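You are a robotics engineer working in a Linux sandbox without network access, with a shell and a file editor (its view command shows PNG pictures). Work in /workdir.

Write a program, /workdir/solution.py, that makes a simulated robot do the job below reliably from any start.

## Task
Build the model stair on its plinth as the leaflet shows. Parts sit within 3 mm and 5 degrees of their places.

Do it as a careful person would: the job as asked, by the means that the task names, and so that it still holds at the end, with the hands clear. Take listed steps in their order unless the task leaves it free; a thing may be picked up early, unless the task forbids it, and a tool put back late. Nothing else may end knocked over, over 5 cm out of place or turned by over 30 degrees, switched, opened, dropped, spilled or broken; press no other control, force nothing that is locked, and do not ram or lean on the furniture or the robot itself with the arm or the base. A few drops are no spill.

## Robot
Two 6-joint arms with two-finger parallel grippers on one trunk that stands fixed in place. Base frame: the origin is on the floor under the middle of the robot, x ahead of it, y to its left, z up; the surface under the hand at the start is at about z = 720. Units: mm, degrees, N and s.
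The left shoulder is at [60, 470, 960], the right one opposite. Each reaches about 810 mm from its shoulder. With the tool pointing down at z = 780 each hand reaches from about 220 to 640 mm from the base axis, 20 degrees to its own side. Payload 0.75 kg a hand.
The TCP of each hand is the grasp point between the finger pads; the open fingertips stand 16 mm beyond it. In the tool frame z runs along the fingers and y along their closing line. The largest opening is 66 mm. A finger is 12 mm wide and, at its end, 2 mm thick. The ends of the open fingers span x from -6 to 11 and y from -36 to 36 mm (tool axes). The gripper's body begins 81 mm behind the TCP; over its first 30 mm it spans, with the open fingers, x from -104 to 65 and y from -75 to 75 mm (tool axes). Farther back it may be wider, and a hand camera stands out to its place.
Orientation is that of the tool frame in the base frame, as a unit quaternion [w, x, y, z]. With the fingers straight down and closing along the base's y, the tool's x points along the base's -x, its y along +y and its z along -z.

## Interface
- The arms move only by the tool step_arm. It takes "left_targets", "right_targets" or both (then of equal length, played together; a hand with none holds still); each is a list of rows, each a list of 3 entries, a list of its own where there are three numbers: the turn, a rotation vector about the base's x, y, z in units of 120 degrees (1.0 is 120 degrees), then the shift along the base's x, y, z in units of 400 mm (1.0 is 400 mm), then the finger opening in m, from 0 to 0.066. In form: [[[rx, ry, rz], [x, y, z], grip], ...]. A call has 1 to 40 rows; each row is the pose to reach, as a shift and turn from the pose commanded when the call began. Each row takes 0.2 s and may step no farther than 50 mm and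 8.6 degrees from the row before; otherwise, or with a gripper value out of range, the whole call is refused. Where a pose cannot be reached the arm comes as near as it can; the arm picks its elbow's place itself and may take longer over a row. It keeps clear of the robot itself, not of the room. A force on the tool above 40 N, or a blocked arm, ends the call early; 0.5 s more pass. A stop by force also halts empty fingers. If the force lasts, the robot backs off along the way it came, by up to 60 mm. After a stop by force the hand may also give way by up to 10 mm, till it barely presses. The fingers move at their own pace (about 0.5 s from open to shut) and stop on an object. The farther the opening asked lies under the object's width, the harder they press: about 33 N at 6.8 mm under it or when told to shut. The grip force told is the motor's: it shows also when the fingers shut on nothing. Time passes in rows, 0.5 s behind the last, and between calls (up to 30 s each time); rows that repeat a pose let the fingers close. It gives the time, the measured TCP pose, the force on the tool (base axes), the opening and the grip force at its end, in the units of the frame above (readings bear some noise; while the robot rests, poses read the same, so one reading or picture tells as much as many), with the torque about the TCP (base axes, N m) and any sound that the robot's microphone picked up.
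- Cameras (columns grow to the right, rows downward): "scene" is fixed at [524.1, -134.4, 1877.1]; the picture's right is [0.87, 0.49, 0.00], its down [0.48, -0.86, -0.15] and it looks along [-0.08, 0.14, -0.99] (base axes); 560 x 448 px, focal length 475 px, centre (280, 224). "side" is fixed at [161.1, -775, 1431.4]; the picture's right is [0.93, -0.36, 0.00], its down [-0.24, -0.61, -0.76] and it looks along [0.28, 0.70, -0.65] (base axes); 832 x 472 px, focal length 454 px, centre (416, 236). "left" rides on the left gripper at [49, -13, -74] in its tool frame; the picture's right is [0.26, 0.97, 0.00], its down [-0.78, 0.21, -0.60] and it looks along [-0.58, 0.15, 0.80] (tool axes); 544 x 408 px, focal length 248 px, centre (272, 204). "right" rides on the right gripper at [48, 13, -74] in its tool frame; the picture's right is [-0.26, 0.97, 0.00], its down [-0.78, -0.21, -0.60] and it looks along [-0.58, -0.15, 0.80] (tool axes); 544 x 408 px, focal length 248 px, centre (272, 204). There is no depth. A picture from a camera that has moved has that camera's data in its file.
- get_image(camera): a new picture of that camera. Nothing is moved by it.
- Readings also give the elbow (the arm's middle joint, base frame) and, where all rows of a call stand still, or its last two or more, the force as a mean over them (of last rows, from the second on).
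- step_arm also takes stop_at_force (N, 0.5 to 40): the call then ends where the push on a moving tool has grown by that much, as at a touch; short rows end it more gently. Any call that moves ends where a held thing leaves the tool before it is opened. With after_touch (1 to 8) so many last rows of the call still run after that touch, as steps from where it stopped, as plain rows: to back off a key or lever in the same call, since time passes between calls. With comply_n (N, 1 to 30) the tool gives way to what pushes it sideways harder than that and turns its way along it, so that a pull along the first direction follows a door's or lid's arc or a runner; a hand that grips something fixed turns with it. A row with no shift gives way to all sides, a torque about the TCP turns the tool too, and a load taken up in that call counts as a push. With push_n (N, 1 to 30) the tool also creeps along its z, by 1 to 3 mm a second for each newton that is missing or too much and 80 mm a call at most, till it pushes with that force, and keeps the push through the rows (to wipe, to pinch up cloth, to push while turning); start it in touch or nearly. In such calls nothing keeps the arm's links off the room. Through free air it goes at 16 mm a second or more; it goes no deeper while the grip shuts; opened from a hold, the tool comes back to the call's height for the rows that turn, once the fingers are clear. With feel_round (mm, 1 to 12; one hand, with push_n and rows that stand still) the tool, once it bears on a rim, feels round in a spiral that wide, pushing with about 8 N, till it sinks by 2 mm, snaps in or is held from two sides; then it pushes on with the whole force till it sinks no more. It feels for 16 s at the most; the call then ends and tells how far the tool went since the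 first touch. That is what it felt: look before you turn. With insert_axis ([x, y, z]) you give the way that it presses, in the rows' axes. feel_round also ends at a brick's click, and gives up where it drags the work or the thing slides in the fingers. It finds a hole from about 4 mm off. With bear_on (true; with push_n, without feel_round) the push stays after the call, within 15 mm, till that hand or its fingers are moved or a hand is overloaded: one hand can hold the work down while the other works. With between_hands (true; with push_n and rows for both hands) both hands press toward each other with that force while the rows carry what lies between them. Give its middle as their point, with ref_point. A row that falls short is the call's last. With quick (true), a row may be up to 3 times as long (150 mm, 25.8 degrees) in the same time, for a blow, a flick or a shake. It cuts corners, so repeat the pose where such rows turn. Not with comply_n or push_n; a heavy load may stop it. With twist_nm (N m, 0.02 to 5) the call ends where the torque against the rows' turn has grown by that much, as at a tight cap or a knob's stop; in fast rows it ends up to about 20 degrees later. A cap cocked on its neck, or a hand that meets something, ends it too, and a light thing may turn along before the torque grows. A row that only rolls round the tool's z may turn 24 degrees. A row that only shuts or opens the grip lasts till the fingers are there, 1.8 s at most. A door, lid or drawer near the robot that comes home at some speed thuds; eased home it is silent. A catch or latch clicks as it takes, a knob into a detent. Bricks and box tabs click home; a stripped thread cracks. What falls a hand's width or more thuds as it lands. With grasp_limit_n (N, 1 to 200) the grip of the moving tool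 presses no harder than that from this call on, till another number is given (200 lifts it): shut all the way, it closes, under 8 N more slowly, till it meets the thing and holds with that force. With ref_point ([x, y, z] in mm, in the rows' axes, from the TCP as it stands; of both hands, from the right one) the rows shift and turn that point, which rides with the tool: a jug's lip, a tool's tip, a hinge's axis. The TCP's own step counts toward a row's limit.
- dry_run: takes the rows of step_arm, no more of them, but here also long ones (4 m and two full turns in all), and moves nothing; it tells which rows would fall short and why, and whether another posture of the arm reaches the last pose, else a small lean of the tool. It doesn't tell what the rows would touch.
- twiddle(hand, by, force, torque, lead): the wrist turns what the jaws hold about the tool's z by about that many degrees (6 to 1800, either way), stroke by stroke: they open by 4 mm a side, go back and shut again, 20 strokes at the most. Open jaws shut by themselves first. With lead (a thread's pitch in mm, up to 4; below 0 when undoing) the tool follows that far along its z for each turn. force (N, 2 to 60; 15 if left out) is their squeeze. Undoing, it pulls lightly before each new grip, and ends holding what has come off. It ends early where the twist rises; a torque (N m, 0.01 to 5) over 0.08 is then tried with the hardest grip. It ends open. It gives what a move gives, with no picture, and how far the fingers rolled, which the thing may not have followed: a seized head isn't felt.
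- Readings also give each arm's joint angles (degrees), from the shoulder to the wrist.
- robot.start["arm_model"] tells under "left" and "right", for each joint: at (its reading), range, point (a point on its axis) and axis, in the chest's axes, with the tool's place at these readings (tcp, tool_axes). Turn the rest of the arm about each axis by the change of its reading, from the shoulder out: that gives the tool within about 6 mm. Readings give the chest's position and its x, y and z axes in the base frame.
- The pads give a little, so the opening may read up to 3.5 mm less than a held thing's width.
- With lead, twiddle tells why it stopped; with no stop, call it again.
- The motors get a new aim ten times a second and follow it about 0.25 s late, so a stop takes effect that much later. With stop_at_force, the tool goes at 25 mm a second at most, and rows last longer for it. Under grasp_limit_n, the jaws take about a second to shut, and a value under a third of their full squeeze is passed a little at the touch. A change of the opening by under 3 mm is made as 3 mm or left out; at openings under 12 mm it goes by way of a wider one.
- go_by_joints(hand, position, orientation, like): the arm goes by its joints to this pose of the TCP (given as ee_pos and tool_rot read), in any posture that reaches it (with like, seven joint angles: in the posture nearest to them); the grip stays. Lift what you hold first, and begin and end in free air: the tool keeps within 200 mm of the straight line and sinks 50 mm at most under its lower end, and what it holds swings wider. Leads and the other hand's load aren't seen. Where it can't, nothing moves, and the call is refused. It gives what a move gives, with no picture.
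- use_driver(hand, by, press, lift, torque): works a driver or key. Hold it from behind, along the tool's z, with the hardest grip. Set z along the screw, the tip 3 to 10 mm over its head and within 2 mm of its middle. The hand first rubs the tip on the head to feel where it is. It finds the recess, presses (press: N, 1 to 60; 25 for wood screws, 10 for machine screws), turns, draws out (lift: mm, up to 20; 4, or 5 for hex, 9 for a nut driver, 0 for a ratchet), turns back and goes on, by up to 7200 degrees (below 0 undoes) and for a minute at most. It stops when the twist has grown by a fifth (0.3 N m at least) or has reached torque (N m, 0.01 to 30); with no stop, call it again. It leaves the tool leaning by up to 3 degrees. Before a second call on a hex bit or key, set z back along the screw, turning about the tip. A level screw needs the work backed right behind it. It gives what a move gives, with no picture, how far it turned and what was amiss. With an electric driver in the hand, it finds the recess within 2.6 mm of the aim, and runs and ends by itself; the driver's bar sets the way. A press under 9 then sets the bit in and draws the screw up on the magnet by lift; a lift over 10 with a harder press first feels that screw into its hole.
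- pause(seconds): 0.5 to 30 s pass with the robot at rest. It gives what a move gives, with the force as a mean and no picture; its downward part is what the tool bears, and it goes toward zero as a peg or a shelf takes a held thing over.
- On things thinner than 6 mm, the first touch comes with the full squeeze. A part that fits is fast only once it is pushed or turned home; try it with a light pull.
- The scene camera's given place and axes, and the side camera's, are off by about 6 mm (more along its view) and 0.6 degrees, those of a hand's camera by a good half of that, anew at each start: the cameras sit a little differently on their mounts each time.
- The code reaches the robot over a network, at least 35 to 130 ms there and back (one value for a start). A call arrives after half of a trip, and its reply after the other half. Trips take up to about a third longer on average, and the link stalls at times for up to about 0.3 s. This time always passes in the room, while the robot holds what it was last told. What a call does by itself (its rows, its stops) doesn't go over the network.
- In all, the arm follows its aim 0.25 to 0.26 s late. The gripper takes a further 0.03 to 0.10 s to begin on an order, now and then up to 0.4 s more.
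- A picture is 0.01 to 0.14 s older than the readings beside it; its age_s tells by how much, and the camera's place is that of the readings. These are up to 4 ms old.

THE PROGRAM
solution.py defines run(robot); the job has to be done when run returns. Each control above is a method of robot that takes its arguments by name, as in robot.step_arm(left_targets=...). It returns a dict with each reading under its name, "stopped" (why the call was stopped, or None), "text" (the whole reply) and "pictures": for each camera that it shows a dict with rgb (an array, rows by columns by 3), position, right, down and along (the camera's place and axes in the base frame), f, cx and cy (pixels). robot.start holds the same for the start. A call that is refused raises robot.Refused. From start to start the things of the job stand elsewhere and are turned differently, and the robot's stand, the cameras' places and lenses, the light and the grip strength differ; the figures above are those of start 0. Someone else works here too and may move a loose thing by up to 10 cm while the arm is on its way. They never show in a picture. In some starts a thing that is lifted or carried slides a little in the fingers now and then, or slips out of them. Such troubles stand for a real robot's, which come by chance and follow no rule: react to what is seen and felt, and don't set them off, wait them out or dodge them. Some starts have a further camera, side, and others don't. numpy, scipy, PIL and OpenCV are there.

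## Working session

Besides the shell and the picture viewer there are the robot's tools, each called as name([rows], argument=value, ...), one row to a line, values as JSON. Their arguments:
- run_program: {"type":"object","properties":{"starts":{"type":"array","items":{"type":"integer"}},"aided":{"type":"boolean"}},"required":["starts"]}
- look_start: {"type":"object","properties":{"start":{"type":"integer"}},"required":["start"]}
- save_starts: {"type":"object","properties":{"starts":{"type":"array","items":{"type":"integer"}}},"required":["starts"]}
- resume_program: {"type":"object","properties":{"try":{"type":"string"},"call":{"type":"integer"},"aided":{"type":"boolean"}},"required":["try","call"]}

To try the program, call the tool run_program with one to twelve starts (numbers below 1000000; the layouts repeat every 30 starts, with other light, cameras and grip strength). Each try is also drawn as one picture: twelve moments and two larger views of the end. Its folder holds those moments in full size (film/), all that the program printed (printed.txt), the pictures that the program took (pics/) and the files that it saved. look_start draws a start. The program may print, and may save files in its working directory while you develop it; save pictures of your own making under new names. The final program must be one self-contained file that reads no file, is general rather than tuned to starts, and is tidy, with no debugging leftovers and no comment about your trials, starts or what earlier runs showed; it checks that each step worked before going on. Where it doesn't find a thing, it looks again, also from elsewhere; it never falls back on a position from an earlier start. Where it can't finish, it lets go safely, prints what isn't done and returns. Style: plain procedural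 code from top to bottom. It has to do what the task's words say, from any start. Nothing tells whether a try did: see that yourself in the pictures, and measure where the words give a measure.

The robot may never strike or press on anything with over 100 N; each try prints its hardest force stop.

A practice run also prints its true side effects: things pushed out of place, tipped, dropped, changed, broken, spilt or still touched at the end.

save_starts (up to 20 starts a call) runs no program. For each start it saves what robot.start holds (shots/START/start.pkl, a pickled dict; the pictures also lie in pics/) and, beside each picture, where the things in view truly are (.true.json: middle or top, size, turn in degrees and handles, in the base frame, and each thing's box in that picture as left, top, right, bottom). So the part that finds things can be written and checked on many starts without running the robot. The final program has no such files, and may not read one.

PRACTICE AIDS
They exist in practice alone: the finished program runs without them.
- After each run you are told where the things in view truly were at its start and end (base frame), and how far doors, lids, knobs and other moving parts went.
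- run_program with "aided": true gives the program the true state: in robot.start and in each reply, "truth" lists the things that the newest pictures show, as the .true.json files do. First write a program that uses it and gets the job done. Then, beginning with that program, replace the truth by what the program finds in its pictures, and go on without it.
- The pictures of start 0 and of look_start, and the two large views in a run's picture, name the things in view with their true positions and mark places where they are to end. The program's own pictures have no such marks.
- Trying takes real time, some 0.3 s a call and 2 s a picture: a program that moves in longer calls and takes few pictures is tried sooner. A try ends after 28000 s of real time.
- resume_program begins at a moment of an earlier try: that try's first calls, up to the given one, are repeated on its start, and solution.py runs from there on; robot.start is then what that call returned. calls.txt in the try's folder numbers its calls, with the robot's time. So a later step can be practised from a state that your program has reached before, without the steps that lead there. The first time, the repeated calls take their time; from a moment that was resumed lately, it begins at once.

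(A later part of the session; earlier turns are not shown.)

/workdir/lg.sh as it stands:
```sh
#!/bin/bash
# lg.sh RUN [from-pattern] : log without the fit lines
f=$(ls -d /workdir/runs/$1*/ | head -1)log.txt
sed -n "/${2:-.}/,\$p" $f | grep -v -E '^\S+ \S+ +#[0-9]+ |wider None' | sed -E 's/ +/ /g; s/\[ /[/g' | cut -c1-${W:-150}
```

```bash
cd /workdir; cat src/f_look.py; cat devhook.py; cat build.py
```

```text
# ---------------------------------------------------------------- looking
# One Kalman filter holds the errors of both arms and, in its last six places, that of the part in question.

PART = slice(48, 54)
FIT_FLOOR = variances(0.12, 0.12, 0.12, 0.06, 0.06, 0.06)
ASTRAY = block_diag(*[np.zeros((18, 18)), variances(1.5, 1.5, 1.5, 0.5, 0.5, 0.5)] * 2, np.zeros((6, 6)))
SLID = block_diag(np.zeros((48, 48)), variances(4, 0.8, 4, 0.6, 6, 0.6))
SHIFTED = block_diag(np.zeros((48, 48)), variances(4, 4, 2, 2, 2, 4))
BEARING = {name: block_diag(np.kron(np.diag(side), variances(*[0] * 18, 0.3, 0.3, 0.3, 0.1, 0.1, 0.1)),
                            variances(0.4, 0.1, 0.4, 0.3, 0.7, 0.3)) for name, side in zip(SHOULDERS, np.eye(2))}
FAIR, GOOD = 0.42, 0.7
LENS = dict(f=248, centre=np.array([271.5, 203.5]), extent=np.array([544, 408]))


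def doubt_part(world, *deviations):
    """Takes up a part whose pose is this uncertain: in the tool's axes if it is held, else in the bench's."""
    world['doubt'][PART] = world['doubt'][:, PART] = 0
    world['doubt'][PART, PART] = variances(*deviations)


def hand_view(world, arm):
    """A new picture from a hand. The pose told with it differs a little from the arm's reading; that skew is noted."""
    picture = world['robot'].get_image(camera=arm['name'])['pictures'][arm['name']]
    T = inverse(frame(SHOULDERS[arm['name']])) @ camera_of(picture) @ inverse(arm['read_mount'])
    arm.update(q=joints_of(T), skew=(arm['skew'] + gap(inverse(arm['read']) @ T, np.eye(4))) / 2)
    return dict(view_of(picture, tool(arm) @ arm['mount']), arm=arm)


def edges_in(world, view, part=None, M=np.eye(4)):
    """The edges that a view should show of the part, or else of the plinth, the racks and the stair so far, once moved by M."""
    others = [p for p in world['parts'] if p['T'] is not None and p is not part]
    standing = world['fixed'] + [(p['kind']['form'], p['T']) for p in others if p['done']]
    loose = [(p['kind']['form'], pose_of(world, p)) for p in others if not p['done']]
    screens = [body for arm in world['arms'].values() for body in arm_bodies(arm)[:2 if arm is view.get('arm') else 5]]
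    if part is None:
        return sight(view, [(form, M @ T) for form, T in standing], [], screens + [(form, M @ T) for form, T in loose])
    return sight(view, [(part['kind']['form'], M @ pose_of(world, part))], standing + loose, screens, 3.0)


def about_of(part):
    return PINCH if part['holder'] else carry(part['T'], part['kind']['middle'])


def shown_by(world, view, part, errors):
    """The frame of the part, or else of the bench, as the view's camera would see it with those errors."""
    arm, T = view['arm'], np.eye(4) if part is None else motion(errors[..., PART], about_of(part)) @ part['T']
    if part is not None and part['holder']:
        holder = world['arms'][part['holder']]
        T = tool_at(holder, holder['q'], errors[..., holder['span']]) @ T
    return view['T'] @ inverse(tool_at(arm, arm['q'], errors[..., arm['span']]) @ arm['mount']) @ T


def spread_in(world, view, part, pivot):
    """How the errors move the part or the bench about pivot in a view, and the covariance of that motion."""
    errors = world['errors']
    slopes = gap(shown_by(world, view, part, errors + 0.01 * np.eye(54)), shown_by(world, view, part, errors), pivot).T / 0.01
    return slopes, slopes @ world['doubt'] @ slopes.T + FIT_FLOOR


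def correct(world, edges, part, pose):
    """Corrects all beliefs by edges that were drawn for the part, or else the bench, at a pose that nearly fits their view."""
    view, errors, pivot = edges['view'], world['errors'], edges['points'].mean(0)
    slopes, spread = spread_in(world, view, part, pivot)
    mean = gap(shown_by(world, view, part, errors), pose, pivot)
    x, left, match = settle([edges], pivot, spread, widths=(1.3, 0.8), mean=mean)
    shot(view, edges, motion(x, pivot), part and part['name'], match, x - mean, left, spread)  #D
    if match < FAIR:
        return
    gain, fitted, e = world['doubt'] @ slopes.T @ np.linalg.inv(spread), motion(x, pivot) @ pose, errors
    for _ in range(3):
        e = errors + gain @ (gap(fitted, shown_by(world, view, part, e), pivot) + slopes @ (e - errors))
    errors[:] = e
    world['doubt'] -= gain @ (spread - left) @ gain.T
    world['doubt'] = (world['doubt'] + world['doubt'].T) / 2
    if part is not None:
        part['T'] = motion(errors[PART], about_of(part)) @ part['T']
        errors[PART] = 0


def locate(world, views, part=None, enough=GOOD):
    """Fits the part, or else the standing things, to the hands' views and corrects all beliefs.

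    Where they don't match well enough it searches more widely. Gives how well they match, or None if they should not show."""
    for view in views:
        view['T'] = tool(view['arm']) @ view['arm']['mount']
    sets = [edges for edges in (edges_in(world, view, part) for view in views) if edges['weight'].sum() > 8]
    if not sets:
        return None
    pivot, doubt, best = np.vstack([edges['points'] for edges in sets]).mean(0), world['doubt'], None
    for wider, enough in ((0, enough), (1, FAIR + 0.1), (7, 0))[:2 if part is None else 3]:
        world['doubt'] = doubt + wider * (ASTRAY if part is None else SLID if part['holder'] else SHIFTED)
        spread = np.mean([spread_in(world, edges['view'], part, pivot)[1] for edges in sets], 0)
        M = motion(seek(sets, pivot, spread)[0], pivot)
        moved = [edges_in(world, edges['view'], part, M) for edges in sets]
        moved = [edges for edges in moved if edges['weight'].sum() > 8]
        match = settle(moved, pivot, spread, widths=(1.3, 0.8))[2] if moved else 0
        if best is None or match > max(best[0] + 0.07, FAIR):
            best = match, M, moved, world['doubt']
        if wider: log('   wider', part and part['name'], best[0], match, gap(M, np.eye(4), pivot))  #D
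        if best[0] > enough:
            break
    match, M, moved, world['doubt'] = best
    pose = M if part is None else M @ pose_of(world, part)
    for edges in moved:
        correct(world, edges, part, pose)
    return match


def look(world, arms, part=None, enough=GOOD):
    """Takes a picture with each of the arms and finds in them the standing things, then the part; gives the last match."""
    views = [hand_view(world, arm) for arm in arms]
    matches = [locate(world, [view], None, enough) for view in views]
    return matches[0] if part is None else locate(world, views, part, enough)


def telling(world, arm, part, pivot):
    """The information that the arm's picture would give on the part's shift and turn about pivot, relative to the stair."""
    view = dict(LENS, T=tool(arm) @ arm['mount'], arm=arm)
    spread = FIT_FLOOR
    for edges, known in ((edges_in(world, view, part), variances(50, 50, 50, 50, 50, 50)),
                         (edges_in(world, view), variances(0.6, 0.6, 0.6, 0.2, 0.2, 0.2))):
        slopes = slopes_of(view, edges['points'], edges['across'], pivot)[edges['sure']]
        spread = spread + np.linalg.inv(np.linalg.inv(known) + slopes.T @ slopes / 6)
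    return np.linalg.inv(spread)


def watch_post(world, part, pose, last):
    """Joint angles from which the free hand best sees the held part at pose, on its way to last; the best first."""
    arm, kind = world['arms'][part['holder']], part['kind']
    watcher, grasp = other_arm(world, arm), inverse(part['T'])
    there = dict(arm, q=joints_for(arm, pose @ grasp))
    swept = [body for back in (0, BACK_OFF[-1]) for body in arm_bodies(dict(arm, q=joints_for(arm, last @ grasp @ frame(-back * EZ))))]
    feet = carry(pose, kind['feet'])
    points = np.vstack([carry(pose, kind['skin'][::len(kind['skin']) // 24])] + [feet] * 4)
    span, pivot = size(np.ptp(points, axis=0)), feet.mean(0)
    posts = viewpoints(world, watcher, points, (100 + span / 4, 300 + span / 4), part, (), swept)[:14]
    known = np.linalg.inv(variances(3, 3, 3, 3, 3, 3))
    known += telling(dict(world, arms={arm['name']: there, watcher['name']: watcher}), there, part, pivot) / 4
    levers = np.vstack([np.c_[np.eye(3), np.radians(np.cross(foot - pivot, np.eye(3)))] for foot in feet])
    blurs = []
    for q in posts:
        eye = dict(watcher, q=q, width=WIDEST)
        total = known + telling(dict(world, arms={arm['name']: there, watcher['name']: eye}), eye, part, pivot)
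        blurs.append(np.sqrt(np.trace(levers @ np.linalg.inv(total) @ levers.T) / len(feet)))
    log('  posts', np.array(blurs))  #D
    return [posts[k] for k in np.argsort(blurs + 0.01 * np.arange(len(posts)))]


def fit_mount(start, arm):
    """Finds how a camera sits on its hand from the outline of the fingers in its picture."""
    view = view_of(start['pictures'][arm['name']], arm['mount'])
    edges = sight(view, [(BLADES[side], frame(side * arm['width'] / 2 * EY)) for side in (1, -1)], [])
    edges, pivot = some(edges, edges['sure'] & (edges['points'][:, 2] > -31)), arm['mount'][:3, 3]
    x, _, match = seek([edges], pivot, variances(4, 4, 4, 0.3, 0.3, 0.3), grid((12, 1.5), (9, 1.5), (12, 1.5), 0, 0, 0))
    log('mount', arm['name'], x, match)  #D
    if match > 0.4:
        arm['mount'] = inverse(motion(x, pivot)) @ arm['mount']


def scene_view(world):
    picture = world['robot'].get_image(camera='scene')['pictures']['scene']
    return view_of(picture, world.get('scene', camera_of(picture)))


def fit_bench(world):
    """Finds the plinth and the racks in the scene camera's picture, and sets the bench frame by them."""
    view = scene_view(world)
    camera, base = view['T'], frame((-520, 0, -720))
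    for spread, trials in ((variances(60, 60, 6, 0.4, 0.4, 2), grid((200, 8), (240, 8), 0, 0, 0, (4, 4))),
                           (variances(4, 4, 6, 0.4, 0.4, 1), None)):
        edges = sight(dict(view, T=base @ camera), world['fixed'], [(p['kind']['form'], p['T']) for p in world['parts'] if p['racked']])
        x, _, match = seek([edges], np.zeros(3), spread, trials)
        shot(edges['view'], edges, motion(x), 'bench', match, x, _, spread)  #D
        base = inverse(motion(x)) @ base
    world['scene'] = base @ camera
    origin = inverse(base)[:3, 3]
    world['base'] = spin(EZ, turn_of(base)[2]) @ frame((-origin[0], -origin[1], -origin[2]))
    for name, arm in world['arms'].items():
        arm['base'] = world['base'] @ frame(SHOULDERS[name])
    world['furniture'] = [(BENCH_TOP, np.eye(4)), (STAND, world['base'])]
    return match > 0.2


def fit_leaflet(world, view):
    """Finds the leaflet, which stands behind the plinth, by its outline."""
    guess = frame((150, 220, 0))
    edges = sight(view, [(LEAFLET, guess)], [])
    edges = some(edges, carry(inverse(guess), edges['points']) @ (260, 0, -150) < 100)
    x, _, match = seek([edges], guess[:3, 3], variances(50, 90, 2, 0.3, 0.3, 10), grid((100, 8), (220, 8), 0, 0, 0, (28, 4)))
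    shot(view, edges, motion(x, guess[:3, 3]), 'leaflet', match, x, _, _)  #D
    world['furniture'].append((LEAFLET, motion(x, guess[:3, 3]) @ guess))


def traces_of(world, view, part):
    """Where a view has the part's colour, and where it has that colour though nothing known would give it."""
    width, height = view['extent']
    pixels = np.stack(np.meshgrid(np.arange(0.5, width, 2), np.arange(0.5, height, 2)), -1)
    rays, eye = rays_of(view, pixels.reshape(-1, 2)), view['T'][:3, 3]
    arms = [body for arm in world['arms'].values() for body in arm_bodies(arm)[:2 if arm is view.get('arm') else 5]]
    reach, stuff, _ = cast(things(world, part) + arms, eye, rays)
    ground = eye + rays * reach[:, None]
    stuff[(ground[:, 2] < -3) | (ground[:, 0] > 340)] = BLACK
    stuff = cv2.resize(stuff.reshape(pixels.shape[:2]).astype(np.uint8), (width, height), interpolation=cv2.INTER_NEAREST)
    rgb = cv2.GaussianBlur(view['rgb'].astype(np.float32), (0, 0), 0.7)
    if (stuff == BENCH).mean() > 0.05:
        rgb *= np.array([127, 126, 123]) / np.median(rgb[stuff == BENCH], axis=0)
    bright, yellow = rgb.mean(2), (rgb[..., 1] - rgb[..., 2]) / (rgb.mean(2) + 10)
    if part['kind']['stuff'] == OAK:
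        like = np.clip((yellow - 0.2) / 0.12, 0, 1)
    else:
        like = np.clip((bright - 140) / 35, 0, 1) * (np.abs(yellow) < 0.1)
    known = cv2.dilate(np.isin(stuff, (part['kind']['stuff'], BLACK, PAPER)).astype(np.uint8), np.ones((5, 5)))
    return like.astype(np.float32), (like * (1 - known)).astype(np.float32), ground.reshape(*pixels.shape[:2], 3)


def draped(world, part, T):
    """The pose in which the part would come to rest on what lies under it, if let down from above T."""
    kind = part['kind']
    middle, reach = carry(T, kind['middle']), size(kind['middle'] - kind['form']['low']) + 4
    plan_view = np.stack(np.meshgrid(*[np.arange(-reach, reach, 2)] * 2, indexing='ij'), -1)
    rays = np.c_[plan_view.reshape(-1, 2), np.full(plan_view.size // 2, -1e5)]
    heights = 1e5 * (1 - cast(things(world, part), middle * (1, 1, 0) + 1e5 * EZ, rays)[0]).reshape(plan_view.shape[:2])
    tilts = grid(0, 0, 0, (45, 3), (45, 3), 0)
    poses = motion(tilts, middle) @ T
    points = carry(poses, kind['skin'])
    cells = np.clip(np.round((points - middle + reach)[..., :2] / 2).astype(int), 0, len(heights) - 1)
    lifts = (heights[cells[..., 0], cells[..., 1]] - points[..., 2]).max(1)
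    best = (lifts + 0.04 * size(tilts)).argmin()
    return frame(lifts[best] * EZ) @ poses[best]


def fit_ends(world, view, part, T):
    """Slides the handrail along its length until its two ends, which differ, fit a view best; gives the pose and their match."""
    pivot = T[:3, 3]
    for trials in (np.outer(np.arange(-30, 30), np.r_[T[:3, 1], 0, 0, 0]), np.zeros((1, 6))):
        part['T'] = T
        edges = edges_in(world, view, part)
        along = carry(inverse(T), edges['points'])[:, 1] - part['kind']['middle'][1]
        ends = [some(edges, edges['sure'] & (side * along > 105)) for side in (1, -1)]
        ends = [end for end in ends if len(end['points']) > 5]
        if not ends:
            return T, 0
        start = trials[sum(scan(end, pivot, trials, 1.2) for end in ends).argmax()]
        x, _, match = settle(ends, pivot, variances(1, 1, 0.7, 0.3, 0.3, 0.3), start, mean=start)
        T = motion(x, pivot) @ T
    return T, match * (0.5 + len(ends) / 4)


def candidates(world, view, part, near=None, count=5):
    """Poses in which the part may lie in a view, the best first, each with its score; near is (point, distance)."""
    kind, (like, new, ground) = part['kind'], traces_of(world, view, part)
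    weights = new[::2, ::2] ** 2 * (1 if near is None else size((ground - near[0])[..., :2]) < near[1])
    if weights.sum() < 2:
        return []
    inner = kind['form']['low'] + np.outer(np.arange(900), (0.8192, 0.671, 0.5497)) % 1 * (kind['form']['high'] - kind['form']['low'])
    inner, colour, found = inner[depth_in(kind['form'], inner) > 0.5][:60], 0.3 * like + 0.7 * new, []
    square = np.clip(1.5 * carry(spin(EZ, np.arange(0, 360, 15)), EX), -1, 1)
    count = count if len(part['rests']) < 3 else 2
    for rest in part['rests']:
        points, corners = carry(rest, inner), carry(rest, kind['form']['corners'])
        around = (corners.max(0) + corners.min(0) + square * (np.ptp(corners, axis=0) + 12)) / 2
        seeds = ground.reshape(-1, 3)[CHANCE.choice(weights.size, 6000, p=(weights / weights.sum()).ravel())]
        poses = frame(seeds) @ spin(EZ, CHANCE.uniform(0, 360, 6000)) @ frame(-CHANCE.choice(points, 6000) * (1, 1, 0))
        for step in (4, 2, 0):
            pixels = project(view, carry(poses, points))[0]
            scores, best = sampled(colour, pixels).mean(1) - sampled(new, project(view, carry(poses, around))[0]).mean(1) / 2, []
            left = scores.copy()
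            for _ in range(20 if step else count):
                best.append(left.argmax())
                left[size(pixels - pixels[best[-1]]).mean(1) < 0.15 * size(np.ptp(pixels[best[-1]], axis=0))] -= 1
            scores, poses = scores[best], poses[best]
            if step:
                jitter = motion(CHANCE.normal(size=(60, 6)) * step * (1, 1, 0, 0, 0, 1))
                poses = np.vstack([poses, (poses[:, None] @ jitter).reshape(-1, 4, 4)])
        poses = poses[scores > 0.18]
        found += list(np.vstack([poses, poses[:count // 3 + 1] @ spin(EZ, 180)]) @ rest)
    results, kept, yaw = [], part['T'], 12 if size(kind['middle'] - kind['form']['low']) < 35 else 3
    for T in found:
        eye, seen_at = view['T'][:3, 3], carry(T, kind['middle'])
        along = (carry(draped(world, part, T), kind['middle'])[2] - eye[2]) / (seen_at[2] - eye[2])
        T = draped(world, part, frame((seen_at - eye) * (along - 1)) @ T)
        tilt = 0.5 + 0.3 * np.degrees(np.arccos(min(1, (part['rests'][:, 2, :3] @ T[2, :3]).max())))
        for spread in (variances(5, 5, 1 + tilt / 2, tilt, tilt, yaw), variances(1.5, 1.5, 1, tilt, tilt, 2)):
            part['T'] = T
            edges, pivot, match = edges_in(world, view, part), carry(T, kind['middle']), 0
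            if len(edges['points']) > 5:
                x, _, match = seek([edges], pivot, spread)
                T = motion(x, pivot) @ T
        if match and edges['rim'].any() and 'arm' in view:
            match *= 0.6 + 0.6 * settle([some(edges, edges['rim'])], pivot, FIT_FLOOR, x, (0.8,), x)[2]
        if match and part['name'] == 'handrail':
            T, ends = fit_ends(world, view, part, T)
            match *= 0.25 + ends
        results.append((match * sampled(colour, project(view, carry(T[None], inner))[0]).mean(), T))
    part['T'] = kept
    return sorted(results, key=lambda entry: -entry[0])
# development helpers (not part of the final program)
import pickle,time,os
from PIL import Image
np.set_printoptions(precision=2,suppress=True,linewidth=200)
DEV=dict(f=None,calls=0,clock=0,shots=0,trace=[],t0=time.time(),save=True,quiet=False)
def log(*a):
    if DEV['quiet']: return
    a=[round(float(x),2) if isinstance(x,(float,np.floating)) else x for x in a]
    print('[%d %.0f|%.0f]'%(DEV['calls'],DEV['clock'],time.time()-DEV['t0']),*a,file=DEV['f'],flush=True)
def trace(*a): DEV['trace'].append((DEV['calls'],)+a)
def overlay(view,sets,scale=2,crop=None,M=None):
    im=cv2.resize(np.ascontiguousarray(view['rgb']),None,fx=scale,fy=scale,interpolation=cv2.INTER_CUBIC)
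    for e in sets:
        if not len(e['points']): continue
        e=dict(e,view=view)
        px,across,off,match,con=cross_sections(e,np.eye(4) if M is None else M,3)
        pl,m=peaks_of(off,match,con); g=(m*np.exp(-.5*(pl/.8)**2)).max(1)
        for p,gg,su in zip(px,g,e['sure']):
            q=(p+.5)*scale-.5
            if np.abs(q).max()<5000: cv2.circle(im,(int(q[0]*16),int(q[1]*16)),14 if su else 9,((0,255,0) if su else (0,200,255)) if gg>.3 else (255,0,255) if su else (255,150,0),-1,cv2.LINE_AA,4)
    if crop: im=im[int(crop[1]*scale):int(crop[3]*scale),int(crop[0]*scale):int(crop[2]*scale)]
    return im
def shot(view,edges,M,name,quality,x,left,spread):
    if DEV['quiet']: return
    DEV['shots']+=1;n=DEV['shots'];who=view['arm']['name'] if 'arm' in view else 'scene'
    log('   #%d'%n,who,name,'n',len(edges['points']),'q',quality,'x',x,'sd',np.sqrt(np.diag(left)).round(2))
    if DEV['save']:
        os.makedirs('dbg',exist_ok=True)
        pickle.dump(dict(png=cv2.imencode('.jpg',view['rgb'],[cv2.IMWRITE_JPEG_QUALITY,96,cv2.IMWRITE_JPEG_SAMPLING_FACTOR,cv2.IMWRITE_JPEG_SAMPLING_FACTOR_444])[1],f=view['f'],centre=view['centre'],T=view['T'],M=M,name=name,who=who,q=quality,
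            poses=DEV['poses']() if 'poses' in DEV else None,
            edges={k:(v.astype(np.float32) if v.dtype==float else v) for k,v in edges.items() if k!='view'}),open('dbg/%d.pkl'%n,'wb'))
class Proxy:
    def __init__(s,r): s.r=r;s.start=r.start
    def __getattr__(s,n):
        def f(**k):
            DEV['calls']+=1;o=getattr(s.r,n)(**k);DEV['clock']=o.get('clock',DEV['clock'])
            r={a:b for a,b in o.items() if a not in('pictures','text') and not a.startswith('chest')}
            r['cams']={c:{a:b for a,b in p.items() if a!='rgb'} for c,p in (o.get('pictures') or {}).items()} if n=='get_image' else None
            w=DEV.get('world');trace(n,k if n!='step_arm' else {a:len(b) if isinstance(b,list) else b for a,b in k.items()},r,DEV.pop('batch',None),w and {a['name']:(a['held'] and a['held']['name']) for a in w['arms'].values()})
            return o
        return f
def keep_state(world,tag):
    w={k:v for k,v in world.items() if k not in('robot','fixed','furniture','parts','arms')}
    w['parts']=[{k:v for k,v in p.items() if k not in('kind','place')} for p in world['parts']]
    w['arms']={n:dict(a,held=a['held'] and a['held']['name']) for n,a in world['arms'].items()}
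    w['leaflet']=world['furniture'][2][1];w['calls']=DEV['calls']
    os.makedirs('st',exist_ok=True);pickle.dump(w,open('st/%s.pkl'%tag.replace(' ','_'),'wb'));pickle.dump(DEV['trace'],open('trace.pkl','wb'))
    log('STATE',tag,'call',DEV['calls'])
def load_state(world,path):
    w=pickle.load(open(path,'rb'))
    for p,s in zip(world['parts'],w.pop('parts')): p.update(s)
    arms=w.pop('arms');leaf=w.pop('leaflet');DEV['calls']=w.pop('calls');world.update(w)
    for n,a in arms.items():
        a.setdefault('skew',np.zeros(6));a.setdefault('read',links_of(a['q'])[2]);a['errors']=world['errors'][a['span']];a['held']=next((p for p in world['parts'] if p['name']==a['held']),None)
    world['arms']=arms;world['furniture']=[(BENCH_TOP,np.eye(4)),(STAND,world['base']),(LEAFLET,leaf)]
_new_world,_survey,_build_in,_run=new_world,survey,build_in,run
class Enough(Exception): pass
def new_world(robot):
    DEV['f']=open('log.txt','w');DEV['t0']=time.time()
    if RESUME:
        world=dict(parts=parts_list(),fixed=[(f,np.eye(4)) for f in [PLINTH]+RACKS]);load_state(world,RESUME)
    else: world=_new_world(robot)
    world['robot']=Proxy(robot);DEV['world']=world
    DEV['poses']=lambda:{p['name']:(pose_of(world,p),p['done'],p['holder']) for p in world['parts'] if p['T'] is not None}|{n:(tool(a),a['width'],a['q']) for n,a in world['arms'].items()}
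    return world
def survey(world): return bool(RESUME) or _survey(world)
def build_in(world,part):
    keep_state(world,part['name'])
    if [p['name'] for p in world['parts']].index(part['name'])>LAST: raise Enough
    return _build_in(world,part)
def run(robot):
    try: _run(robot);log('FINISHED',[p['name'] for p in DEV['world']['parts'] if not p['done']])
    except Enough: pass
    finally: pickle.dump(DEV['trace'],open('trace.pkl','wb'))
def desc(g,r=None): return ('LEAN %.0f '%size(turn_of(inverse(g)@r)) if r is not None and size(turn_of(inverse(g)@r))>1 else '')+'at %s dir %s cl %s'%(carry(g,[PAD,0,13]).round(0),g[:3,2].round(1),g[:3,1].round(0))
# usage: build.py final | build.py [last_part_index] [state file]
import sys,glob
text='\n\n'.join(open(f).read() for f in sorted(glob.glob('/workdir/src/*.py')))
if sys.argv[1:2]==['final']:
    text=''.join(l for l in text.splitlines(True) if not l.rstrip().endswith('#D'))
else:
    text+='\n\n'+open('/workdir/devhook.py').read()+'\nLAST=%s\nRESUME=%r\n'%(sys.argv[1] if sys.argv[1:] else 99,glob.glob('/workdir/runs/%s*/st/%s.pkl'%tuple(sys.argv[2:4]))[0] if sys.argv[2:] else None)
    if sys.argv[2:]:
        import pickle;print('resume at call',pickle.load(open(glob.glob('/workdir/runs/%s*/st/%s.pkl'%tuple(sys.argv[2:4]))[0],'rb'))['calls'])
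open('/workdir/solution.py','w').write(text);compile(text,'solution.py','exec');print(text.count('\n'),'lines')
```

```bash
cd /workdir; cat f.sh; cat sm.py | head -40; cat tmp/crop.py; cat tmp/crop2.py; cat sh.py; cat dev.py
```

```text
#!/bin/bash
# f.sh RUN from to
W=${W:-150} /workdir/lg.sh $1 "STATE $2" | grep -v -E "${X:-travel|seen|closed|sweep|wider|in hand}" | sed "/STATE ${3:-xx}/q" | sed 's/^\[\([0-9]*\) [0-9|]*\]/\1/; s/ F \[.*//'
import sys,glob,re
for pat in sys.argv[1:]:
  for d in sorted(glob.glob('/workdir/runs/%s*/'%pat)):
    out=[];cur=['survey',0,0,0,0,''];L=open(d+'log.txt').read().splitlines()
    for l in L:
        m=re.match(r'\[(\d+) (\d+)\|(\d+)\] (.*)',l)
        if not m: continue
        c,t=int(m[1]),m[4]
        if t.startswith(('STATE','FINISHED')):
            out.append('%s %d/%d/%d%s'%(cur[0],c-cur[1],cur[2],cur[3],cur[5]))
            cur=[''.join(w[0] if not w.isdigit() else w for w in t.split(' call')[0].split()[1:]),c,0,0,0,'']
        if t.startswith('  lower'): cur[2]+=1
        if t.startswith('PLAN'): cur[3]+=1
        for k,ch in (('LOST','L'),('STOPPED','F'),('SET DOWN','D'),('EARLY','E'),('scene','s'),('sweep','w'),('PUT','.')):
            if t.startswith(k): cur[5]+=ch
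    print(d.split('/')[-2],L[-1][:60]);print('   ',' | '.join(o.rstrip('.') if o.count('.')==1 and o.endswith('.') else o for o in out))
# crop.py run x y z halfwidth_px n n n : overlays around a bench point
import sys;sys.path.insert(0,'/workdir')
from dev import *
a=sys.argv[1:];run=a[0];p=np.array(a[1:4],float);w=2*float(a[4]);ims=[];cols=3;W=540;H=405
for n in map(int,a[5:]):
    d=load_shot(run,n);v=d['view'];c=project(v,p[None])[0][0];x0,y0=np.clip(c-[w/2,w*3/8],0,v['extent']-[w,w*.75])
    im=cv2.resize(overlay(v,[d['edges']],W/w,(x0,y0,x0+w,y0+w*.75),d['M']),(W,H))
    cv2.putText(im,'%d %s %s %.2f'%(n,d['who'],d['name'],d['q']),(4,14),0,.5,(255,255,0),1);ims.append(im)
mont(ims,cols,'/workdir/tmp/a.png')
# crop2.py run x y z halfwidth_px part n n n : raw crop + overlay of given done part at nominal pose
import sys;sys.path.insert(0,'/workdir')
from dev import *
a=sys.argv[1:];run=a[0];p=np.array(a[1:4],float);w=2*float(a[4]);ims=[];cols=3;W=540;H=405
P={q['name']:q for q in parts_list()}
for n in map(int,a[6:]):
    d=load_shot(run,n);v=d['view'];c=project(v,p[None])[0][0];x0,y0=np.clip(c-[w/2,w*3/8],0,v['extent']-[w,w*.75])
    sets=[]
    if a[5]!='-': q=P[a[5]];sets=[sight(v,[(q['kind']['form'],q['place'])],[],spacing=3)]
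    im=cv2.resize(overlay(v,sets,W/w,(x0,y0,x0+w,y0+w*.75)),(W,H))
    cv2.putText(im,'%d %s %s %.2f'%(n,d['who'],d['name'],d['q']),(4,14),0,.5,(255,255,0),1);ims.append(im)
mont(ims,cols,'/workdir/tmp/a.png')
# usage: sh.py run [-r raw] [-z zoom on edges] [-c cols] n n n
from dev import *
a=sys.argv[1:];run=a.pop(0);raw='-r' in a;zoom='-z' in a;cols=3
if '-c' in a: i=a.index('-c');cols=int(a[i+1]);del a[i:i+2]
ims=[];W=1620//cols;H=W*3//4
for n in [int(x) for x in a if x[0]!='-']:
    d=load_shot(run,n);v=d['view'];x0,y0,w=0,0,v['extent'][0]
    if zoom:
        px=project(v,carry(d['M'],d['edges']['points']))[0];c=(px.min(0)+px.max(0))/2;w=min(540,max(120,np.ptp(px[:,0])*1.25,np.ptp(px[:,1])*1.6))
        x0,y0=np.clip(c-[w/2,w*3/8],0,v['extent']-[w,w*.75])
    s=W/w;im=overlay(v,[] if raw else [d['edges']],s,(x0,y0,x0+w,y0+w*.75),d['M']);im=cv2.resize(im,(W,H))
    cv2.putText(im,'%d %s %s %.2f'%(n,d['who'],d['name'],d['q']),(4,14),0,.5,(255,255,0),1);ims.append(im)
mont(ims,cols,'/workdir/tmp/a.png')
import sys,pickle,glob,time
sys.path.insert(0,'/workdir')
from mont import mont
RESUME=None;LAST=99
for _f in sorted(glob.glob('/workdir/src/*.py'))+['/workdir/devhook.py']: exec(compile(open(_f).read(),_f,'exec'),globals())
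DEV['save']=False
def load_shot(run,n):
    d=pickle.load(open(glob.glob('/workdir/runs/%s*/dbg/%d.pkl'%(run,n))[0],'rb'))
    v=view_of(dict(rgb=cv2.imdecode(d['png'],1),f=d['f'],cx=d['centre'][0]+.5,cy=d['centre'][1]+.5),d['T'])
    d['view']=v;d['edges']={k:(x.astype(float) if x.dtype==np.float32 else x) for k,x in d['edges'].items()};d['edges']['view']=v
    return d
def world_at(run,d,tag=None):
    """world as at a shot (arms at their believed tool poses)"""
    world=dict(parts=parts_list(),fixed=[(f,np.eye(4)) for f in [PLINTH]+RACKS])
    load_state(world,sorted(glob.glob('/workdir/runs/%s*/st/%s.pkl'%(run,tag or '*')))[0])
    P=d['poses']
    for n,a in world['arms'].items():
        a['width']=P[n][1];a['q']=joints_for(a,P[n][0]);a['held']=None
    for p in world['parts']:
        p['T']=None
        if p['name'] in P:
            T,p['done'],p['holder']=P[p['name']]
            p['T']=T if not p['holder'] else inverse(P[p['holder']][0])@T
            if p['holder']: world['arms'][p['holder']]['held']=p
    return world
```

```bash
cd /workdir; X="travel|wider|posts|seen|closed" ./f.sh 036_start63 "riser 3" "tread 2" | grep -v '#' | cut -c1-150
```

```text
245 STATE riser 3 call 245
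245 PLAN riser 3 0 3 24.01 left at [-14. -0. 7.] dir [0.3 0. -0.9] cl [0. -1. 0.] -> right at [13. 0. 11.] dir [-0.9 0. -0.5] cl [-0. -1. 0.
257 in hand 0.57 [0.23 -0.04 -0.81 0.58 0.15 -0.25] 5.0
257 PLAN riser 3 0.12 3 23.57 left at [-14. -0. 6.] dir [0.3 -0. -0.9] cl [-0. -1. 0.] -> right at [13. 0. 11.] dir [-0.9 0. -0.5] cl [-0. -
273 in hand 0.69 [-1.03 -0.01 -1.41 -0.01 0.87 -0.36] 5.0
273 PLAN riser 3 0.25 3 19.86 right at [12. -0. 9.] dir [-0.9 0. -0.5] cl [-0. -1. 0.]
280 at 0.64 [-1.03 4.56 53.1 0.13 0.04 -0.56]
283 at 0.66 [-2.31 0.02 36.26 -0.2 1.07 -0.24]
287 lower 0 23.54 0.78 h 23.16 off [-0.37 -0.22 23.05 0.08 0.16 -0.35]
290 lower 0 15.16 0.97 h 12.33 off [-1.81 -0.89 12.19 -0.76 0.2 -0.32]
293 lower 0 4.33 0.88 h 5.2 off [0.91 -0.25 4.92 -0.67 -0.41 0.11]
296 lower 0 -2 0.93 h 5.4 off [3.04 -0.53 4.85 -0.52 -0.79 0.02]
299 lower 1 -2 0.93 h 5.51 off [3.46 -0.62 4.87 -0.3 -0.92 -0.29]
302 lower 2 -2 0.91 h 4.64 off [2.33 -0.53 4.16 -0.4 -0.7 -0.15]
305 lower 3 -2 0.93 h 4.22 off [3.02 -0.48 3.95 -0.16 -0.39 -0.3 ]
310 PUT riser 3 0.85 [-0. -0.25 -0.1 -0.56 -0.14 -0.1 ]
310 STATE riser 4 call 310
310 PLAN riser 4 0 0 9.27 left at [-28. -0. 7.] dir [0.3 0. -0.9] cl [0. -1. 0.] -> right at [-1. -0. 7.] dir [-0.8 -0. -0.6] cl [0. -1. 0.]
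322 in hand 0.64 [0.04 -0.03 0.17 0.99 0.38 0.07] 5.0
322 PLAN riser 4 0.12 0 8.42 left at [-28. -0. 7.] dir [0.3 -0. -0.9] cl [-0. -1. 0.] -> right at [-1. 0. 7.] dir [-0.8 0. -0.6] cl [-0. -1.
339 in hand 0.78 [-1.41 -0.05 -0.04 0.2 0.59 -0.45] 5.0
339 PLAN riser 4 0.25 0 4.55 right at [0. -0. 6.] dir [-0.8 -0. -0.6] cl [-0. -1. 0.]
346 at 0.78 [-1.04 3.61 49.08 -0.41 0.14 -0.52]
349 at 0.67 [0.3 -0.37 42.58 -0.02 -0.28 -0.38]
353 lower 0 26.13 0.72 h 24.41 off [-1.5 -0.02 24.18 -0.17 0.34 0.31]
356 lower 0 16.41 0.78 h 16.88 off [0.03 -0.37 16.88 -0.06 0. 0.02]
359 lower 0 8.88 0.79 h 9.36 off [0.82 -0.34 9.31 -0.08 -0.07 0. ]
362 lower 0 1.36 1.02 h 1.63 off [0.32 -0.53 1.61 -0.14 0.03 -0.1 ]
367 PUT riser 4 0.81 [0. 0.48 -0.33 -0.56 0.17 0.05]
367 STATE tread 1 call 367
370 inspect tread 1 [0.53 0.53 0.18 0.18 0.18 0.09] [0.88 0.33 0. ] [-147.61 137.43 11.9 ]
370 PLAN tread 1 0 0 4.06 left at [-57. 1. -0.] dir [0.5 0. -0.9] cl [-0. -1. -0.]
383 in hand 0.79 [0.15 0.12 -0.92 -0.02 0.3 -0.14] 49.7
383 PLAN tread 1 0.12 0 1.81 left at [-57. 1. -1.] dir [0.5 0. -0.9] cl [-0. -1. -0.]
388 at 0.71 [0.09 13.84 38.17 -0.9 -0.19 0.22]
391 at 0.72 [0.93 5.81 19.93 -0.02 -0.1 0.15]
395 lower 0 11.21 0.77 h 9.82 off [-0.86 -0.35 9.72 -0.06 0.11 0.22]
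398 lower 0 1.82 0.78 h 5.02 off [-2.47 0.76 2.94 0.2 -2.89 0.21]
401 lower 0 -2 0.8 h 5.48 off [-0.44 -0.2 3.29 -0.34 -2.87 0.51]
404 lower 1 -2 0.8 h 5.18 off [0.08 -0.16 3.16 -0.44 -2.61 0.54]
407 lower 2 -2 0.81 h 5.98 off [-0.11 -0.4 3.94 -0.47 -2.63 0.31]
410 lower 3 -2 0.78 h 5.38 off [0.24 -0.36 3.26 -0.52 -2.72 0.2 ]
415 PUT tread 1 0.76 [-0.61 0.2 2.21 -0.19 -1.75 0.47]
418 PUT tread 1 0.72 [-0.11 -0.84 2.97 0.68 -2.19 -1.34]
420 PUT tread 1 0.8 [-0.92 0.26 3.81 0.06 -4.18 -0.06]
420 PLAN tread 1 1.12 0 4.28 left at [-57. 1. -0.] dir [0.8 0. -0.6] cl [-0. -1. -0.]
432 in hand 0.83 [0.72 0.16 -0.18 -0.15 0.12 -0.12] 49.7
432 PLAN tread 1 1.25 0 1.03 left at [-57. 1. -1.] dir [0.8 0. -0.6] cl [0. -1. -0.]
436 at 0.66 [0.43 12.96 35.77 -0.53 -0.05 -0.07]
439 at 0.71 [-0.47 5.4 18.27 -0.01 0.21 0.05]
443 lower 0 11.79 0.78 h 11.64 off [-2.43 -0.27 11.67 0.32 0.05 -0.03]
446 lower 0 3.64 0.8 h 7.33 off [-1.79 -0.25 5.79 0.33 -2.2 0.16]
449 lower 0 -0.67 0.76 h 6.45 off [-1.01 -0.05 3.86 -0.22 -3.45 0.5 ]
452 lower 1 -1.55 0.76 h 6.15 off [-0.53 -0.42 3.83 -0.19 -3.1 0.24]
455 lower 2 -1.85 0.72 h 5.76 off [-0.48 -0.32 3.56 0.03 -3. 0.21]
458 lower 3 -2 0.74 h 6.98 off [-0.46 -0.01 4.55 -0.2 -3.24 0.16]
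461 at 0.67 [-2.46 4.09 20.92 -0.31 -0.75 -0.13]
464 at 0.67 [-1.44 4.3 17.69 -0.28 -0.03 -0.27]
468 lower 0 14.07 0.74 h 12.98 off [-1.09 0.93 12.95 0.21 -0.1 0.48]
471 lower 0 4.98 0.76 h 5.9 off [-1.35 0.41 5.8 0.27 -0.22 0.08]
474 lower 0 -2 0.77 h 1.29 off [0.69 -0.43 0.83 -0.14 -0.58 0.07]
479 PUT tread 1 0.78 [0.41 -0.14 0.12 -0.21 -0.2 -0.1 ]
479 STATE tread 2 call 479
```

```bash
cd /workdir; grep -E "^\[(305|310|362|367|391|410|415|420|474|479|5[0-9][0-9]) " runs/036_start63/log.txt | grep -E "#|STATE" | cut -c1-60 | awk '{printf "%s %s %s %s %s | ", $1,$3,$4,$5,$6} END {print ""}'; grep STATE runs/036_start63/log.txt | tr '\n' ' '
```

```text
[305 #180 left riser 3 | [310 #181 right None n | [310 #182 left None n | [310 #183 left riser 3 | [310 STATE riser 4 call | [362 #211 left riser 4 | [367 #212 right None n | [367 #213 left None n | [367 #214 right riser 4 | [367 #215 left riser 4 | [367 STATE tread 1 call | [391 #228 left None n | [391 #229 right None n | [391 #230 left tread 1 | [391 #231 right tread 1 | [410 #242 left tread 1 | [410 #243 right tread 1 | [415 #244 left None n | [415 #245 right None n | [415 #246 left tread 1 | [415 #247 right tread 1 | [420 #250 left None n | [420 #251 left tread 1 | [474 #290 left tread 1 | [474 #291 right tread 1 | [479 #292 left None n | [479 #293 right None n | [479 #294 left tread 1 | [479 #295 right tread 1 | [479 STATE tread 2 call | [502 #308 left None n | [502 #309 right None n | [502 #310 left tread 2 | [502 #311 right tread 2 | [506 #312 left tread 2 | [506 #313 right tread 2 | [509 #314 left tread 2 | [509 #315 right tread 2 | [512 #316 left tread 2 | [512 #317 right tread 2 | [515 #318 left tread 2 | [515 #319 right tread 2 | [520 #320 left None n | [520 #321 right None n | [520 #322 left tread 2 | [520 #323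 right tread 2 | [520 STATE tread 3 call | [523 #324 left None n | [523 #325 left tread 3 | [526 #326 left None n | [526 #327 left tread 3 | [529 #328 left None n | [529 #329 left tread 3 | [536 #330 left None n | [536 #331 left tread 3 | [538 #332 left None n | [538 #333 left tread 3 | [541 #334 right None n | [541 #335 right tread 3 | [543 #336 right None n | [543 #337 right tread 3 | [553 #338 right None n | [553 #339 right tread 3 | [560 #340 right None n | [560 #341 left None n | [560 #342 right tread 3 | [560 #343 left tread 3 | [563 #344 right None n | [563 #345 left None n | [563 #346 right tread 3 | [563 #347 left tread 3 | [567 #348 right tread 3 | [567 #349 left tread 3 | [570 #350 right tread 3 | [570 #351 left tread 3 | [573 #352 right tread 3 | [573 #353 left tread 3 | [578 #354 right None n | [578 #355 left None n | [578 #356 right tread 3 | [578 #357 left tread 3 | [578 STATE tread 4 call | [581 #358 left None n | [581 #359 left tread 4 | [584 #360 left None n | [584 #361 left tread 4 | [587 #362 left None n | [587 #363 left tread 4 | [593 #364 left None n | [593 #365 left tread 4 | [595 #366 left None n | [595 #367 left tread 4 | [599 #368 right None n | [599 #369 right tread 4 | 
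[25 82|53] STATE plain string call 25 [93 207|129] STATE bored string call 93 [160 333|191] STATE riser 1 call 160 [201 396|228] STATE riser 2 call 201 [245 458|269] STATE riser 3 call 245 [310 576|338] STATE riser 4 call 310 [367 680|392] STATE tread 1 call 367 [479 862|522] STATE tread 2 call 479 [520 932|568] STATE tread 3 call 520 [578 1041|631] STATE tread 4 call 578 [930 1545|976] STATE short post call 930 [979 1644|1026] STATE tall post call 979 [1048 1774|1097] STATE spindle 1 call 1048 [1103 1880|1158] STATE spindle 2 call 1103 [1159 1990|1222] STATE spindle 3 call 1159 [1194 2057|1264] STATE spindle 4 call 1194 [1228 2117|1297] STATE handrail call 1228 [1292 2241|1372] STATE lower cap call 1292 [1339 2347|1433] STATE upper cap call 1339 
```

```bash
cd /workdir; python3 tmp/crop.py 036_start63 0 -20 100 130 213 229 245 293 321 355; X="travel|wider|posts|seen|closed" ./f.sh 036_start63 "tread 2" "short post" | grep -v '#' | cut -c1-150
```

```text
479 STATE tread 2 call 479
482 inspect tread 2 [0.56 0.56 0.55 0.18 0.17 0.17] [-1.01 0.14 -2.47] [-175.54 216.95 11.66]
482 PLAN tread 2 0 0 5.56 left at [-57. 1. -0.] dir [0.6 0. -0.8] cl [0. 1. 0.]
495 in hand 0.73 [-0.02 -0.14 0.7 -0.28 0.15 0.6 ] 49.7
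495 PLAN tread 2 0.12 0 2.36 left at [-58. 1. 0.] dir [0.6 -0. -0.8] cl [-0. 1. -0.]
499 at 0.62 [-1.52 11.91 37.33 -0.28 -0.08 0.3 ]
502 at 0.66 [-1.65 5.4 17.13 0.32 0.25 0.02]
506 lower 0 10.44 0.65 h 11.38 off [0.12 0.09 11.31 -0.23 -0.02 0.12]
509 lower 0 3.38 0.71 h 4.1 off [0.14 -0.47 4.01 -0.11 -0.09 -0.11]
512 lower 0 -2 0.7 h 3.31 off [1.79 -0.27 3.02 -0.32 -0.29 0.07]
515 lower 1 -2 0.7 h 0.59 off [0.43 -0.2 0.33 0.2 -0.41 -0.04]
520 PUT tread 2 0.77 [-0.08 -0.03 0.1 -0.26 -0.07 -0.01]
520 STATE tread 3 call 520
523 inspect tread 3 [0.67 0.67 0.22 0.21 0.21 0.11] [-0.68 0.01 3.9 ] [-167.05 303.34 11.59]
523 PLAN tread 3 0 0 9.97 left at [55. 1. -0.] dir [-0. 0. -1.] cl [0. 1. 0.] -> right at [-57. 1. -0.] dir [0.9 0. -0.5] cl [-0. -1. -0.]
536 in hand 0.73 [2.19 -0.27 1.5 -0.12 -0.17 0.46] 49.7
536 PLAN tread 3 0.12 0 8.96 left at [57. 1. 1.] dir [-0. -0. -1.] cl [-0. 1. -0.] -> right at [-57. 1. -0.] dir [0.9 0. -0.5] cl [-0. -1. -
553 in hand 0.83 [-0.87 0.18 1.81 0.06 0.21 -0.02] 49.7
553 PLAN tread 3 0.25 0 0.65 right at [-58. 1. 1.] dir [0.9 -0. -0.5] cl [-0. -1. 0.]
560 at 0.68 [-0.85 13.45 35.21 1.15 0.44 0.33]
563 at 0.71 [-0.65 5.11 17.51 -0.08 0.17 -0.09]
567 lower 0 11.73 0.73 h 12.41 off [1.25 0.14 12.4 0.07 -0.03 -0.21]
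570 lower 0 4.41 0.73 h 3.13 off [-0.36 0.17 3.11 0.07 -0.05 0.09]
573 lower 0 -2 0.69 h 0.09 off [0.86 0.49 -0. 0.1 -0.15 0.04]
578 PUT tread 3 0.71 [0.41 0.41 0.19 0.53 0.01 -0.05]
578 STATE tread 4 call 578
581 inspect tread 4 [0.68 0.68 0.68 0.68 0.23 0.23] [-0.59 0.11 4.9 ] [-160.57 394.41 11.4 ]
581 PLAN tread 4 0 0 13.7 left at [55. 1. -0.] dir [-0. 0. -1.] cl [0. 1. 0.] -> right at [-57. 1. -0.] dir [0.6 0. -0.8] cl [-0. -1. -0.]
593 in hand 0.72 [0.6 -0.33 0.94 -0.09 -0.15 0. ] 49.7
593 PLAN tread 4 0.12 0 12.76 left at [56. 1. 0.] dir [-0. -0. -1.] cl [-0. 1. -0.] -> right at [-57. 1. -0.] dir [0.6 0. -0.8] cl [-0. -1.
609 in hand 0.69 [0.09 0.14 -0.09 0.28 0.05 -0.45] 49.7
609 PLAN tread 4 0.25 0 5.11 right at [-57. 1. -1.] dir [0.6 -0. -0.8] cl [-0. -1. -0.]
615 at 0.77 [-0.33 12.86 37.26 0.91 1.15 -0.05]
618 at 0.69 [-1.29 7.35 17.3 -0.03 0.18 0.47]
622 lower 0 6.31 0.71 h 12.21 off [-0.51 1.27 11.96 -0.08 -0.32 0.12]
625 lower 0 -1.79 0.62 h 8.36 off [-1.36 2.1 8.09 0.04 -0.38 0.32]
628 lower 0 2.86 0.65 h 9.95 off [-1.09 1.28 9.64 -0.13 -0.37 0.07]
631 lower 0 -2 0.65 h 11.9 off [-1.36 1.73 9.65 -0.28 -2.98 0.18]
634 at 0.74 [-1.33 4.52 22.12 0.37 -0.22 -0.17]
637 at 0.69 [-1.11 4.91 20.66 0.17 0.01 -0.08]
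641 lower 0 5.0 0.66 h 9.52 off [-0.43 -0.22 9.44 -0.13 0.06 0.22]
644 lower 0 -2 0.61 h 8.54 off [-0.51 1.76 8.28 0.19 -0.41 0.26]
647 at 0.78 [1.12 3.75 22.65 0.44 0.02 -0.19]
650 at 0.76 [1.05 5. 22.99 0.31 -0.45 -0.09]
654 lower 0 6.49 0.72 h 12.21 off [-0.69 0.3 12.16 -0.18 -0.01 0.21]
657 lower 0 -1.79 0.6 h 8.15 off [-1.15 1.61 8.04 0.15 -0.2 0.36]
660 lower 0 2.65 0.62 h 8.77 off [-1.23 1.61 8.68 -0.21 -0.05 0.34]
663 lower 0 -2 0.73 h 7.48 off [-1.31 1.86 6.88 -0.16 -0.76 0.34]
666 at 0.76 [0.16 4.51 23.77 0.45 0.18 -0.32]
669 at 0.69 [-0.26 4.04 18.79 -0.04 0.15 -0.15]
673 lower 0 5.18 0.72 h 10.28 off [-0.76 -1.24 10.15 -0.07 0.16 -0.16]
676 lower 0 -2 0.62 h 11.13 off [-0.92 1.59 9.19 -0.43 -2.51 0.28]
679 lower 1 -2 0.69 h 7.46 off [-0.89 1.8 6.82 0.13 -0.91 -0.03]
682 lower 0 1.96 0.64 h 9.82 off [0.18 0.99 9.83 0.29 -0.08 -0.1 ]
685 lower 0 -2 0.69 h 7.4 off [-0.38 2.39 6.75 0. -0.88 0.29]
687 PLAN tread 4 1.25 0 8.61 right at [-57. 1. -1.] dir [0.6 -0. -0.8] cl [-0. -1. -0.]
692 at 0.76 [0.19 10.75 37.32 0.94 0.18 -0.43]
695 at 0.65 [-0.14 4.39 18.81 0.04 -0.1 -0.08]
699 lower 0 2.45 0.66 h 7.91 off [-0.97 2.01 7.83 -0.27 -0.02 0.19]
702 at 0.67 [-0.27 5.82 22.08 0.39 -0.2 -0.11]
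705 at 0.67 [-0.23 6.02 20.16 0.11 0.12 -0.1 ]
709 lower 0 7.19 0.61 h 12.02 off [0.27 1.2 11.9 -0.2 0.1 0.23]
712 lower 0 -1.98 0.72 h 6.86 off [-0.04 1.62 6.46 -0.02 -0.54 0.13]
715 lower 0 1.36 0.72 h 7.75 off [0.24 1.68 7.32 -0.28 -0.5 0.34]
718 at 0.66 [-0.5 6.53 22.53 0.52 -0.12 -0.05]
721 at 0.63 [-0.56 5.28 18.95 0.2 -0. -0.12]
725 lower 0 4.33 0.61 h 10.15 off [2.38 1.13 9.99 0.02 -0.23 0.01]
728 lower 0 -2 0.68 h 7.88 off [1.45 1.97 7.07 0.07 -1.12 0.08]
731 at 0.64 [0. 6.58 25.12 0.63 -0.33 -0.03]
734 at 0.62 [0.23 4.16 17.93 -0.17 -0.29 -0.1 ]
738 lower 0 5.26 0.59 h 10.53 off [1.33 0.5 10.41 -0.16 -0.1 0.02]
741 lower 0 -2 0.67 h 8.6 off [-0.06 1.31 8.5 0.11 -0.17 0.08]
744 lower 1 -2 0.65 h 6.6 off [-0.43 1.55 6.39 0.34 -0.39 0.1 ]
747 lower 2 -2 0.67 h 6.39 off [0.07 1.37 6.11 0.19 -0.43 0.07]
750 lower 3 -2 0.66 h 6.23 off [0.86 1.37 6.08 0.12 -0.24 -0.15]
752 PLAN tread 4 2.25 0 8.69 right at [-57. 2. -1.] dir [0.5 0. -0.8] cl [-0. -1. -0.]
757 at 0.74 [-0.39 12.25 35.96 1.47 0.52 -0.29]
760 at 0.58 [0.03 6.18 19.63 -0.08 -0.03 0.12]
764 lower 0 7.37 0.6 h 11.02 off [-1.6 -0.1 10.83 -0.39 0.13 0.07]
767 lower 0 -2 0.67 h 7.86 off [-1.96 1.43 7.75 -0.13 -0.11 0.28]
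770 lower 0 -2 0.67 h 7.26 off [-1.44 1.56 6.66 -0.03 -0.81 0.09]
773 lower 1 -2 0.66 h 7.48 off [-1.16 1.65 6.8 -0.09 -0.9 0.07]
776 at 0.63 [0.02 5.23 22.43 0.34 0.12 0.01]
779 at 0.58 [-0.16 4.32 18.39 -0.02 0.11 -0.25]
783 lower 0 5.4 0.6 h 11.83 off [1.3 -1.1 11.72 -0.01 -0.15 -0.05]
786 lower 0 -2 0.66 h 7.37 off [-0.61 1.43 6.67 -0.16 -0.9 0.39]
789 lower 0 -2 0.65 h 6.16 off [-0.26 1.08 5.96 -0.14 -0.22 0.05]
792 lower 1 -2 0.68 h 6.43 off [0.69 1. 6.12 0.18 -0.48 -0.19]
795 lower 2 -2 0.64 h 6.42 off [0.32 1.02 6.32 0.24 -0.21 0.16]
798 lower 3 -2 0.69 h 6.89 off [1.3 1.1 6.67 0.31 -0.4 -0.16]
801 at 0.6 [0.47 5.74 21.15 0.44 0.04 -0.17]
804 at 0.57 [0.44 5.41 18.58 0.08 -0.1 0.15]
808 lower 0 5.1 0.6 h 10.25 off [-0.23 -1.02 10.15 -0.32 -0.03 -0.04]
811 lower 0 -2 0.65 h 12.05 off [-1.14 1.72 10.1 0.2 -2.72 -0.03]
814 at 0.6 [-1.05 5.46 23.25 0.06 -0.03 0.19]
817 at 0.57 [1.18 4.91 19.37 0.05 0.02 -0.07]
821 lower 0 4.1 0.65 h 8.29 off [-1.17 1.73 8.24 -0.15 0.02 0.06]
823 PLAN tread 4 3.25 0 9.4 right at [-57. 2. -1.] dir [0.5 0. -0.9] cl [0. -1. -0.]
823 SET DOWN tread 4 (array([-193.71, -14.67, 6.61]), array([0. , 0. , 77.08]))
832 inspect tread 4 [0.59 0.59 0.58 0.49 0.49 0.48] [1.09 0.81 77.78] [-192.94 -13.22 4.24]
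834 inspect tread 4 [0.54 0.53 0.53 0.44 0.44 0.43] [-0.43 -0.6 77.51] [-193.05 -12.79 3.36]
834 PLAN tread 4 4.25 0 19.66 left at [57. 1. 2.] dir [-0.2 0. -1. ] cl [0. 1. 0.] -> right at [-57. 1. -0.] dir [0.6 0. -0.8] cl [-0. -1. 
847 in hand 0.77 [-0.14 -0.31 0.02 -0.19 0.34 0.47] 49.7
847 PLAN tread 4 4.38 0 13.15 left at [57. 1. 2.] dir [-0.2 -0. -1. ] cl [-0. 1. -0.] -> right at [-57. 1. -0.] dir [0.6 0. -0.8] cl [-0. -
865 in hand 0.82 [-0.84 0.26 1.52 -0.16 0.43 -0.19] 49.7
865 PLAN tread 4 4.5 0 3.96 right at [-57. 1. 1.] dir [0.6 0. -0.8] cl [-0. -1. -0.]
871 at 0.74 [0.24 10.7 37.15 0.48 0.71 -0.22]
874 at 0.7 [-0.51 6.25 17.52 0.15 -0.14 0.23]
878 lower 0 6.13 0.61 h 8.98 off [-0.11 1.62 8.85 -0.36 -0.08 0.3 ]
881 lower 0 -2 0.71 h 6.18 off [-0.05 1.34 5.37 -0.23 -1.03 0. ]
884 lower 1 -2 0.7 h 6.13 off [-0.09 1.33 5.54 0.09 -0.84 -0.11]
887 lower 2 -2 0.68 h 6.24 off [0.89 1.62 5.59 -0.05 -0.87 0.03]
890 lower 3 -2 0.69 h 6.12 off [0.14 1.54 5.55 0.15 -0.83 0.01]
893 at 0.75 [0.12 5.14 24.23 0.73 -0.16 -0.13]
896 at 0.7 [-0.27 5.86 19.53 -0.11 -0.21 0. ]
900 lower 0 6.12 0.72 h 6.64 off [0.02 1.42 6.58 -0.18 0.03 0.46]
903 lower 0 -2 0.74 h 6.3 off [0.8 1.31 5.9 0.07 -0.57 0.22]
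906 lower 1 -2 0.73 h 6.37 off [0.7 1.47 5.99 0.12 -0.56 0.2 ]
909 lower 2 -2 0.71 h 6.88 off [0.87 1.32 6.25 0.06 -0.89 0.22]
912 lower 3 -2 0.74 h 6.07 off [-0.53 1.28 5.74 0.04 -0.46 0.19]
915 at 0.71 [-0.43 4.62 21.76 0.49 -0.1 -0.18]
918 at 0.68 [-0.4 4.01 19.3 0.13 0.04 -0.15]
922 lower 0 7.82 0.71 h 12.38 off [-0.4 0.62 12.39 0.12 0.03 0.02]
925 lower 0 -0.22 0.75 h 5.71 off [-0.75 0.89 5.55 -0.08 -0.2 0.05]
930 PUT tread 4 0.64 [-0.23 0.55 0.37 -0.2 -0.12 -0.6 ]
930 STATE short post call 930
```

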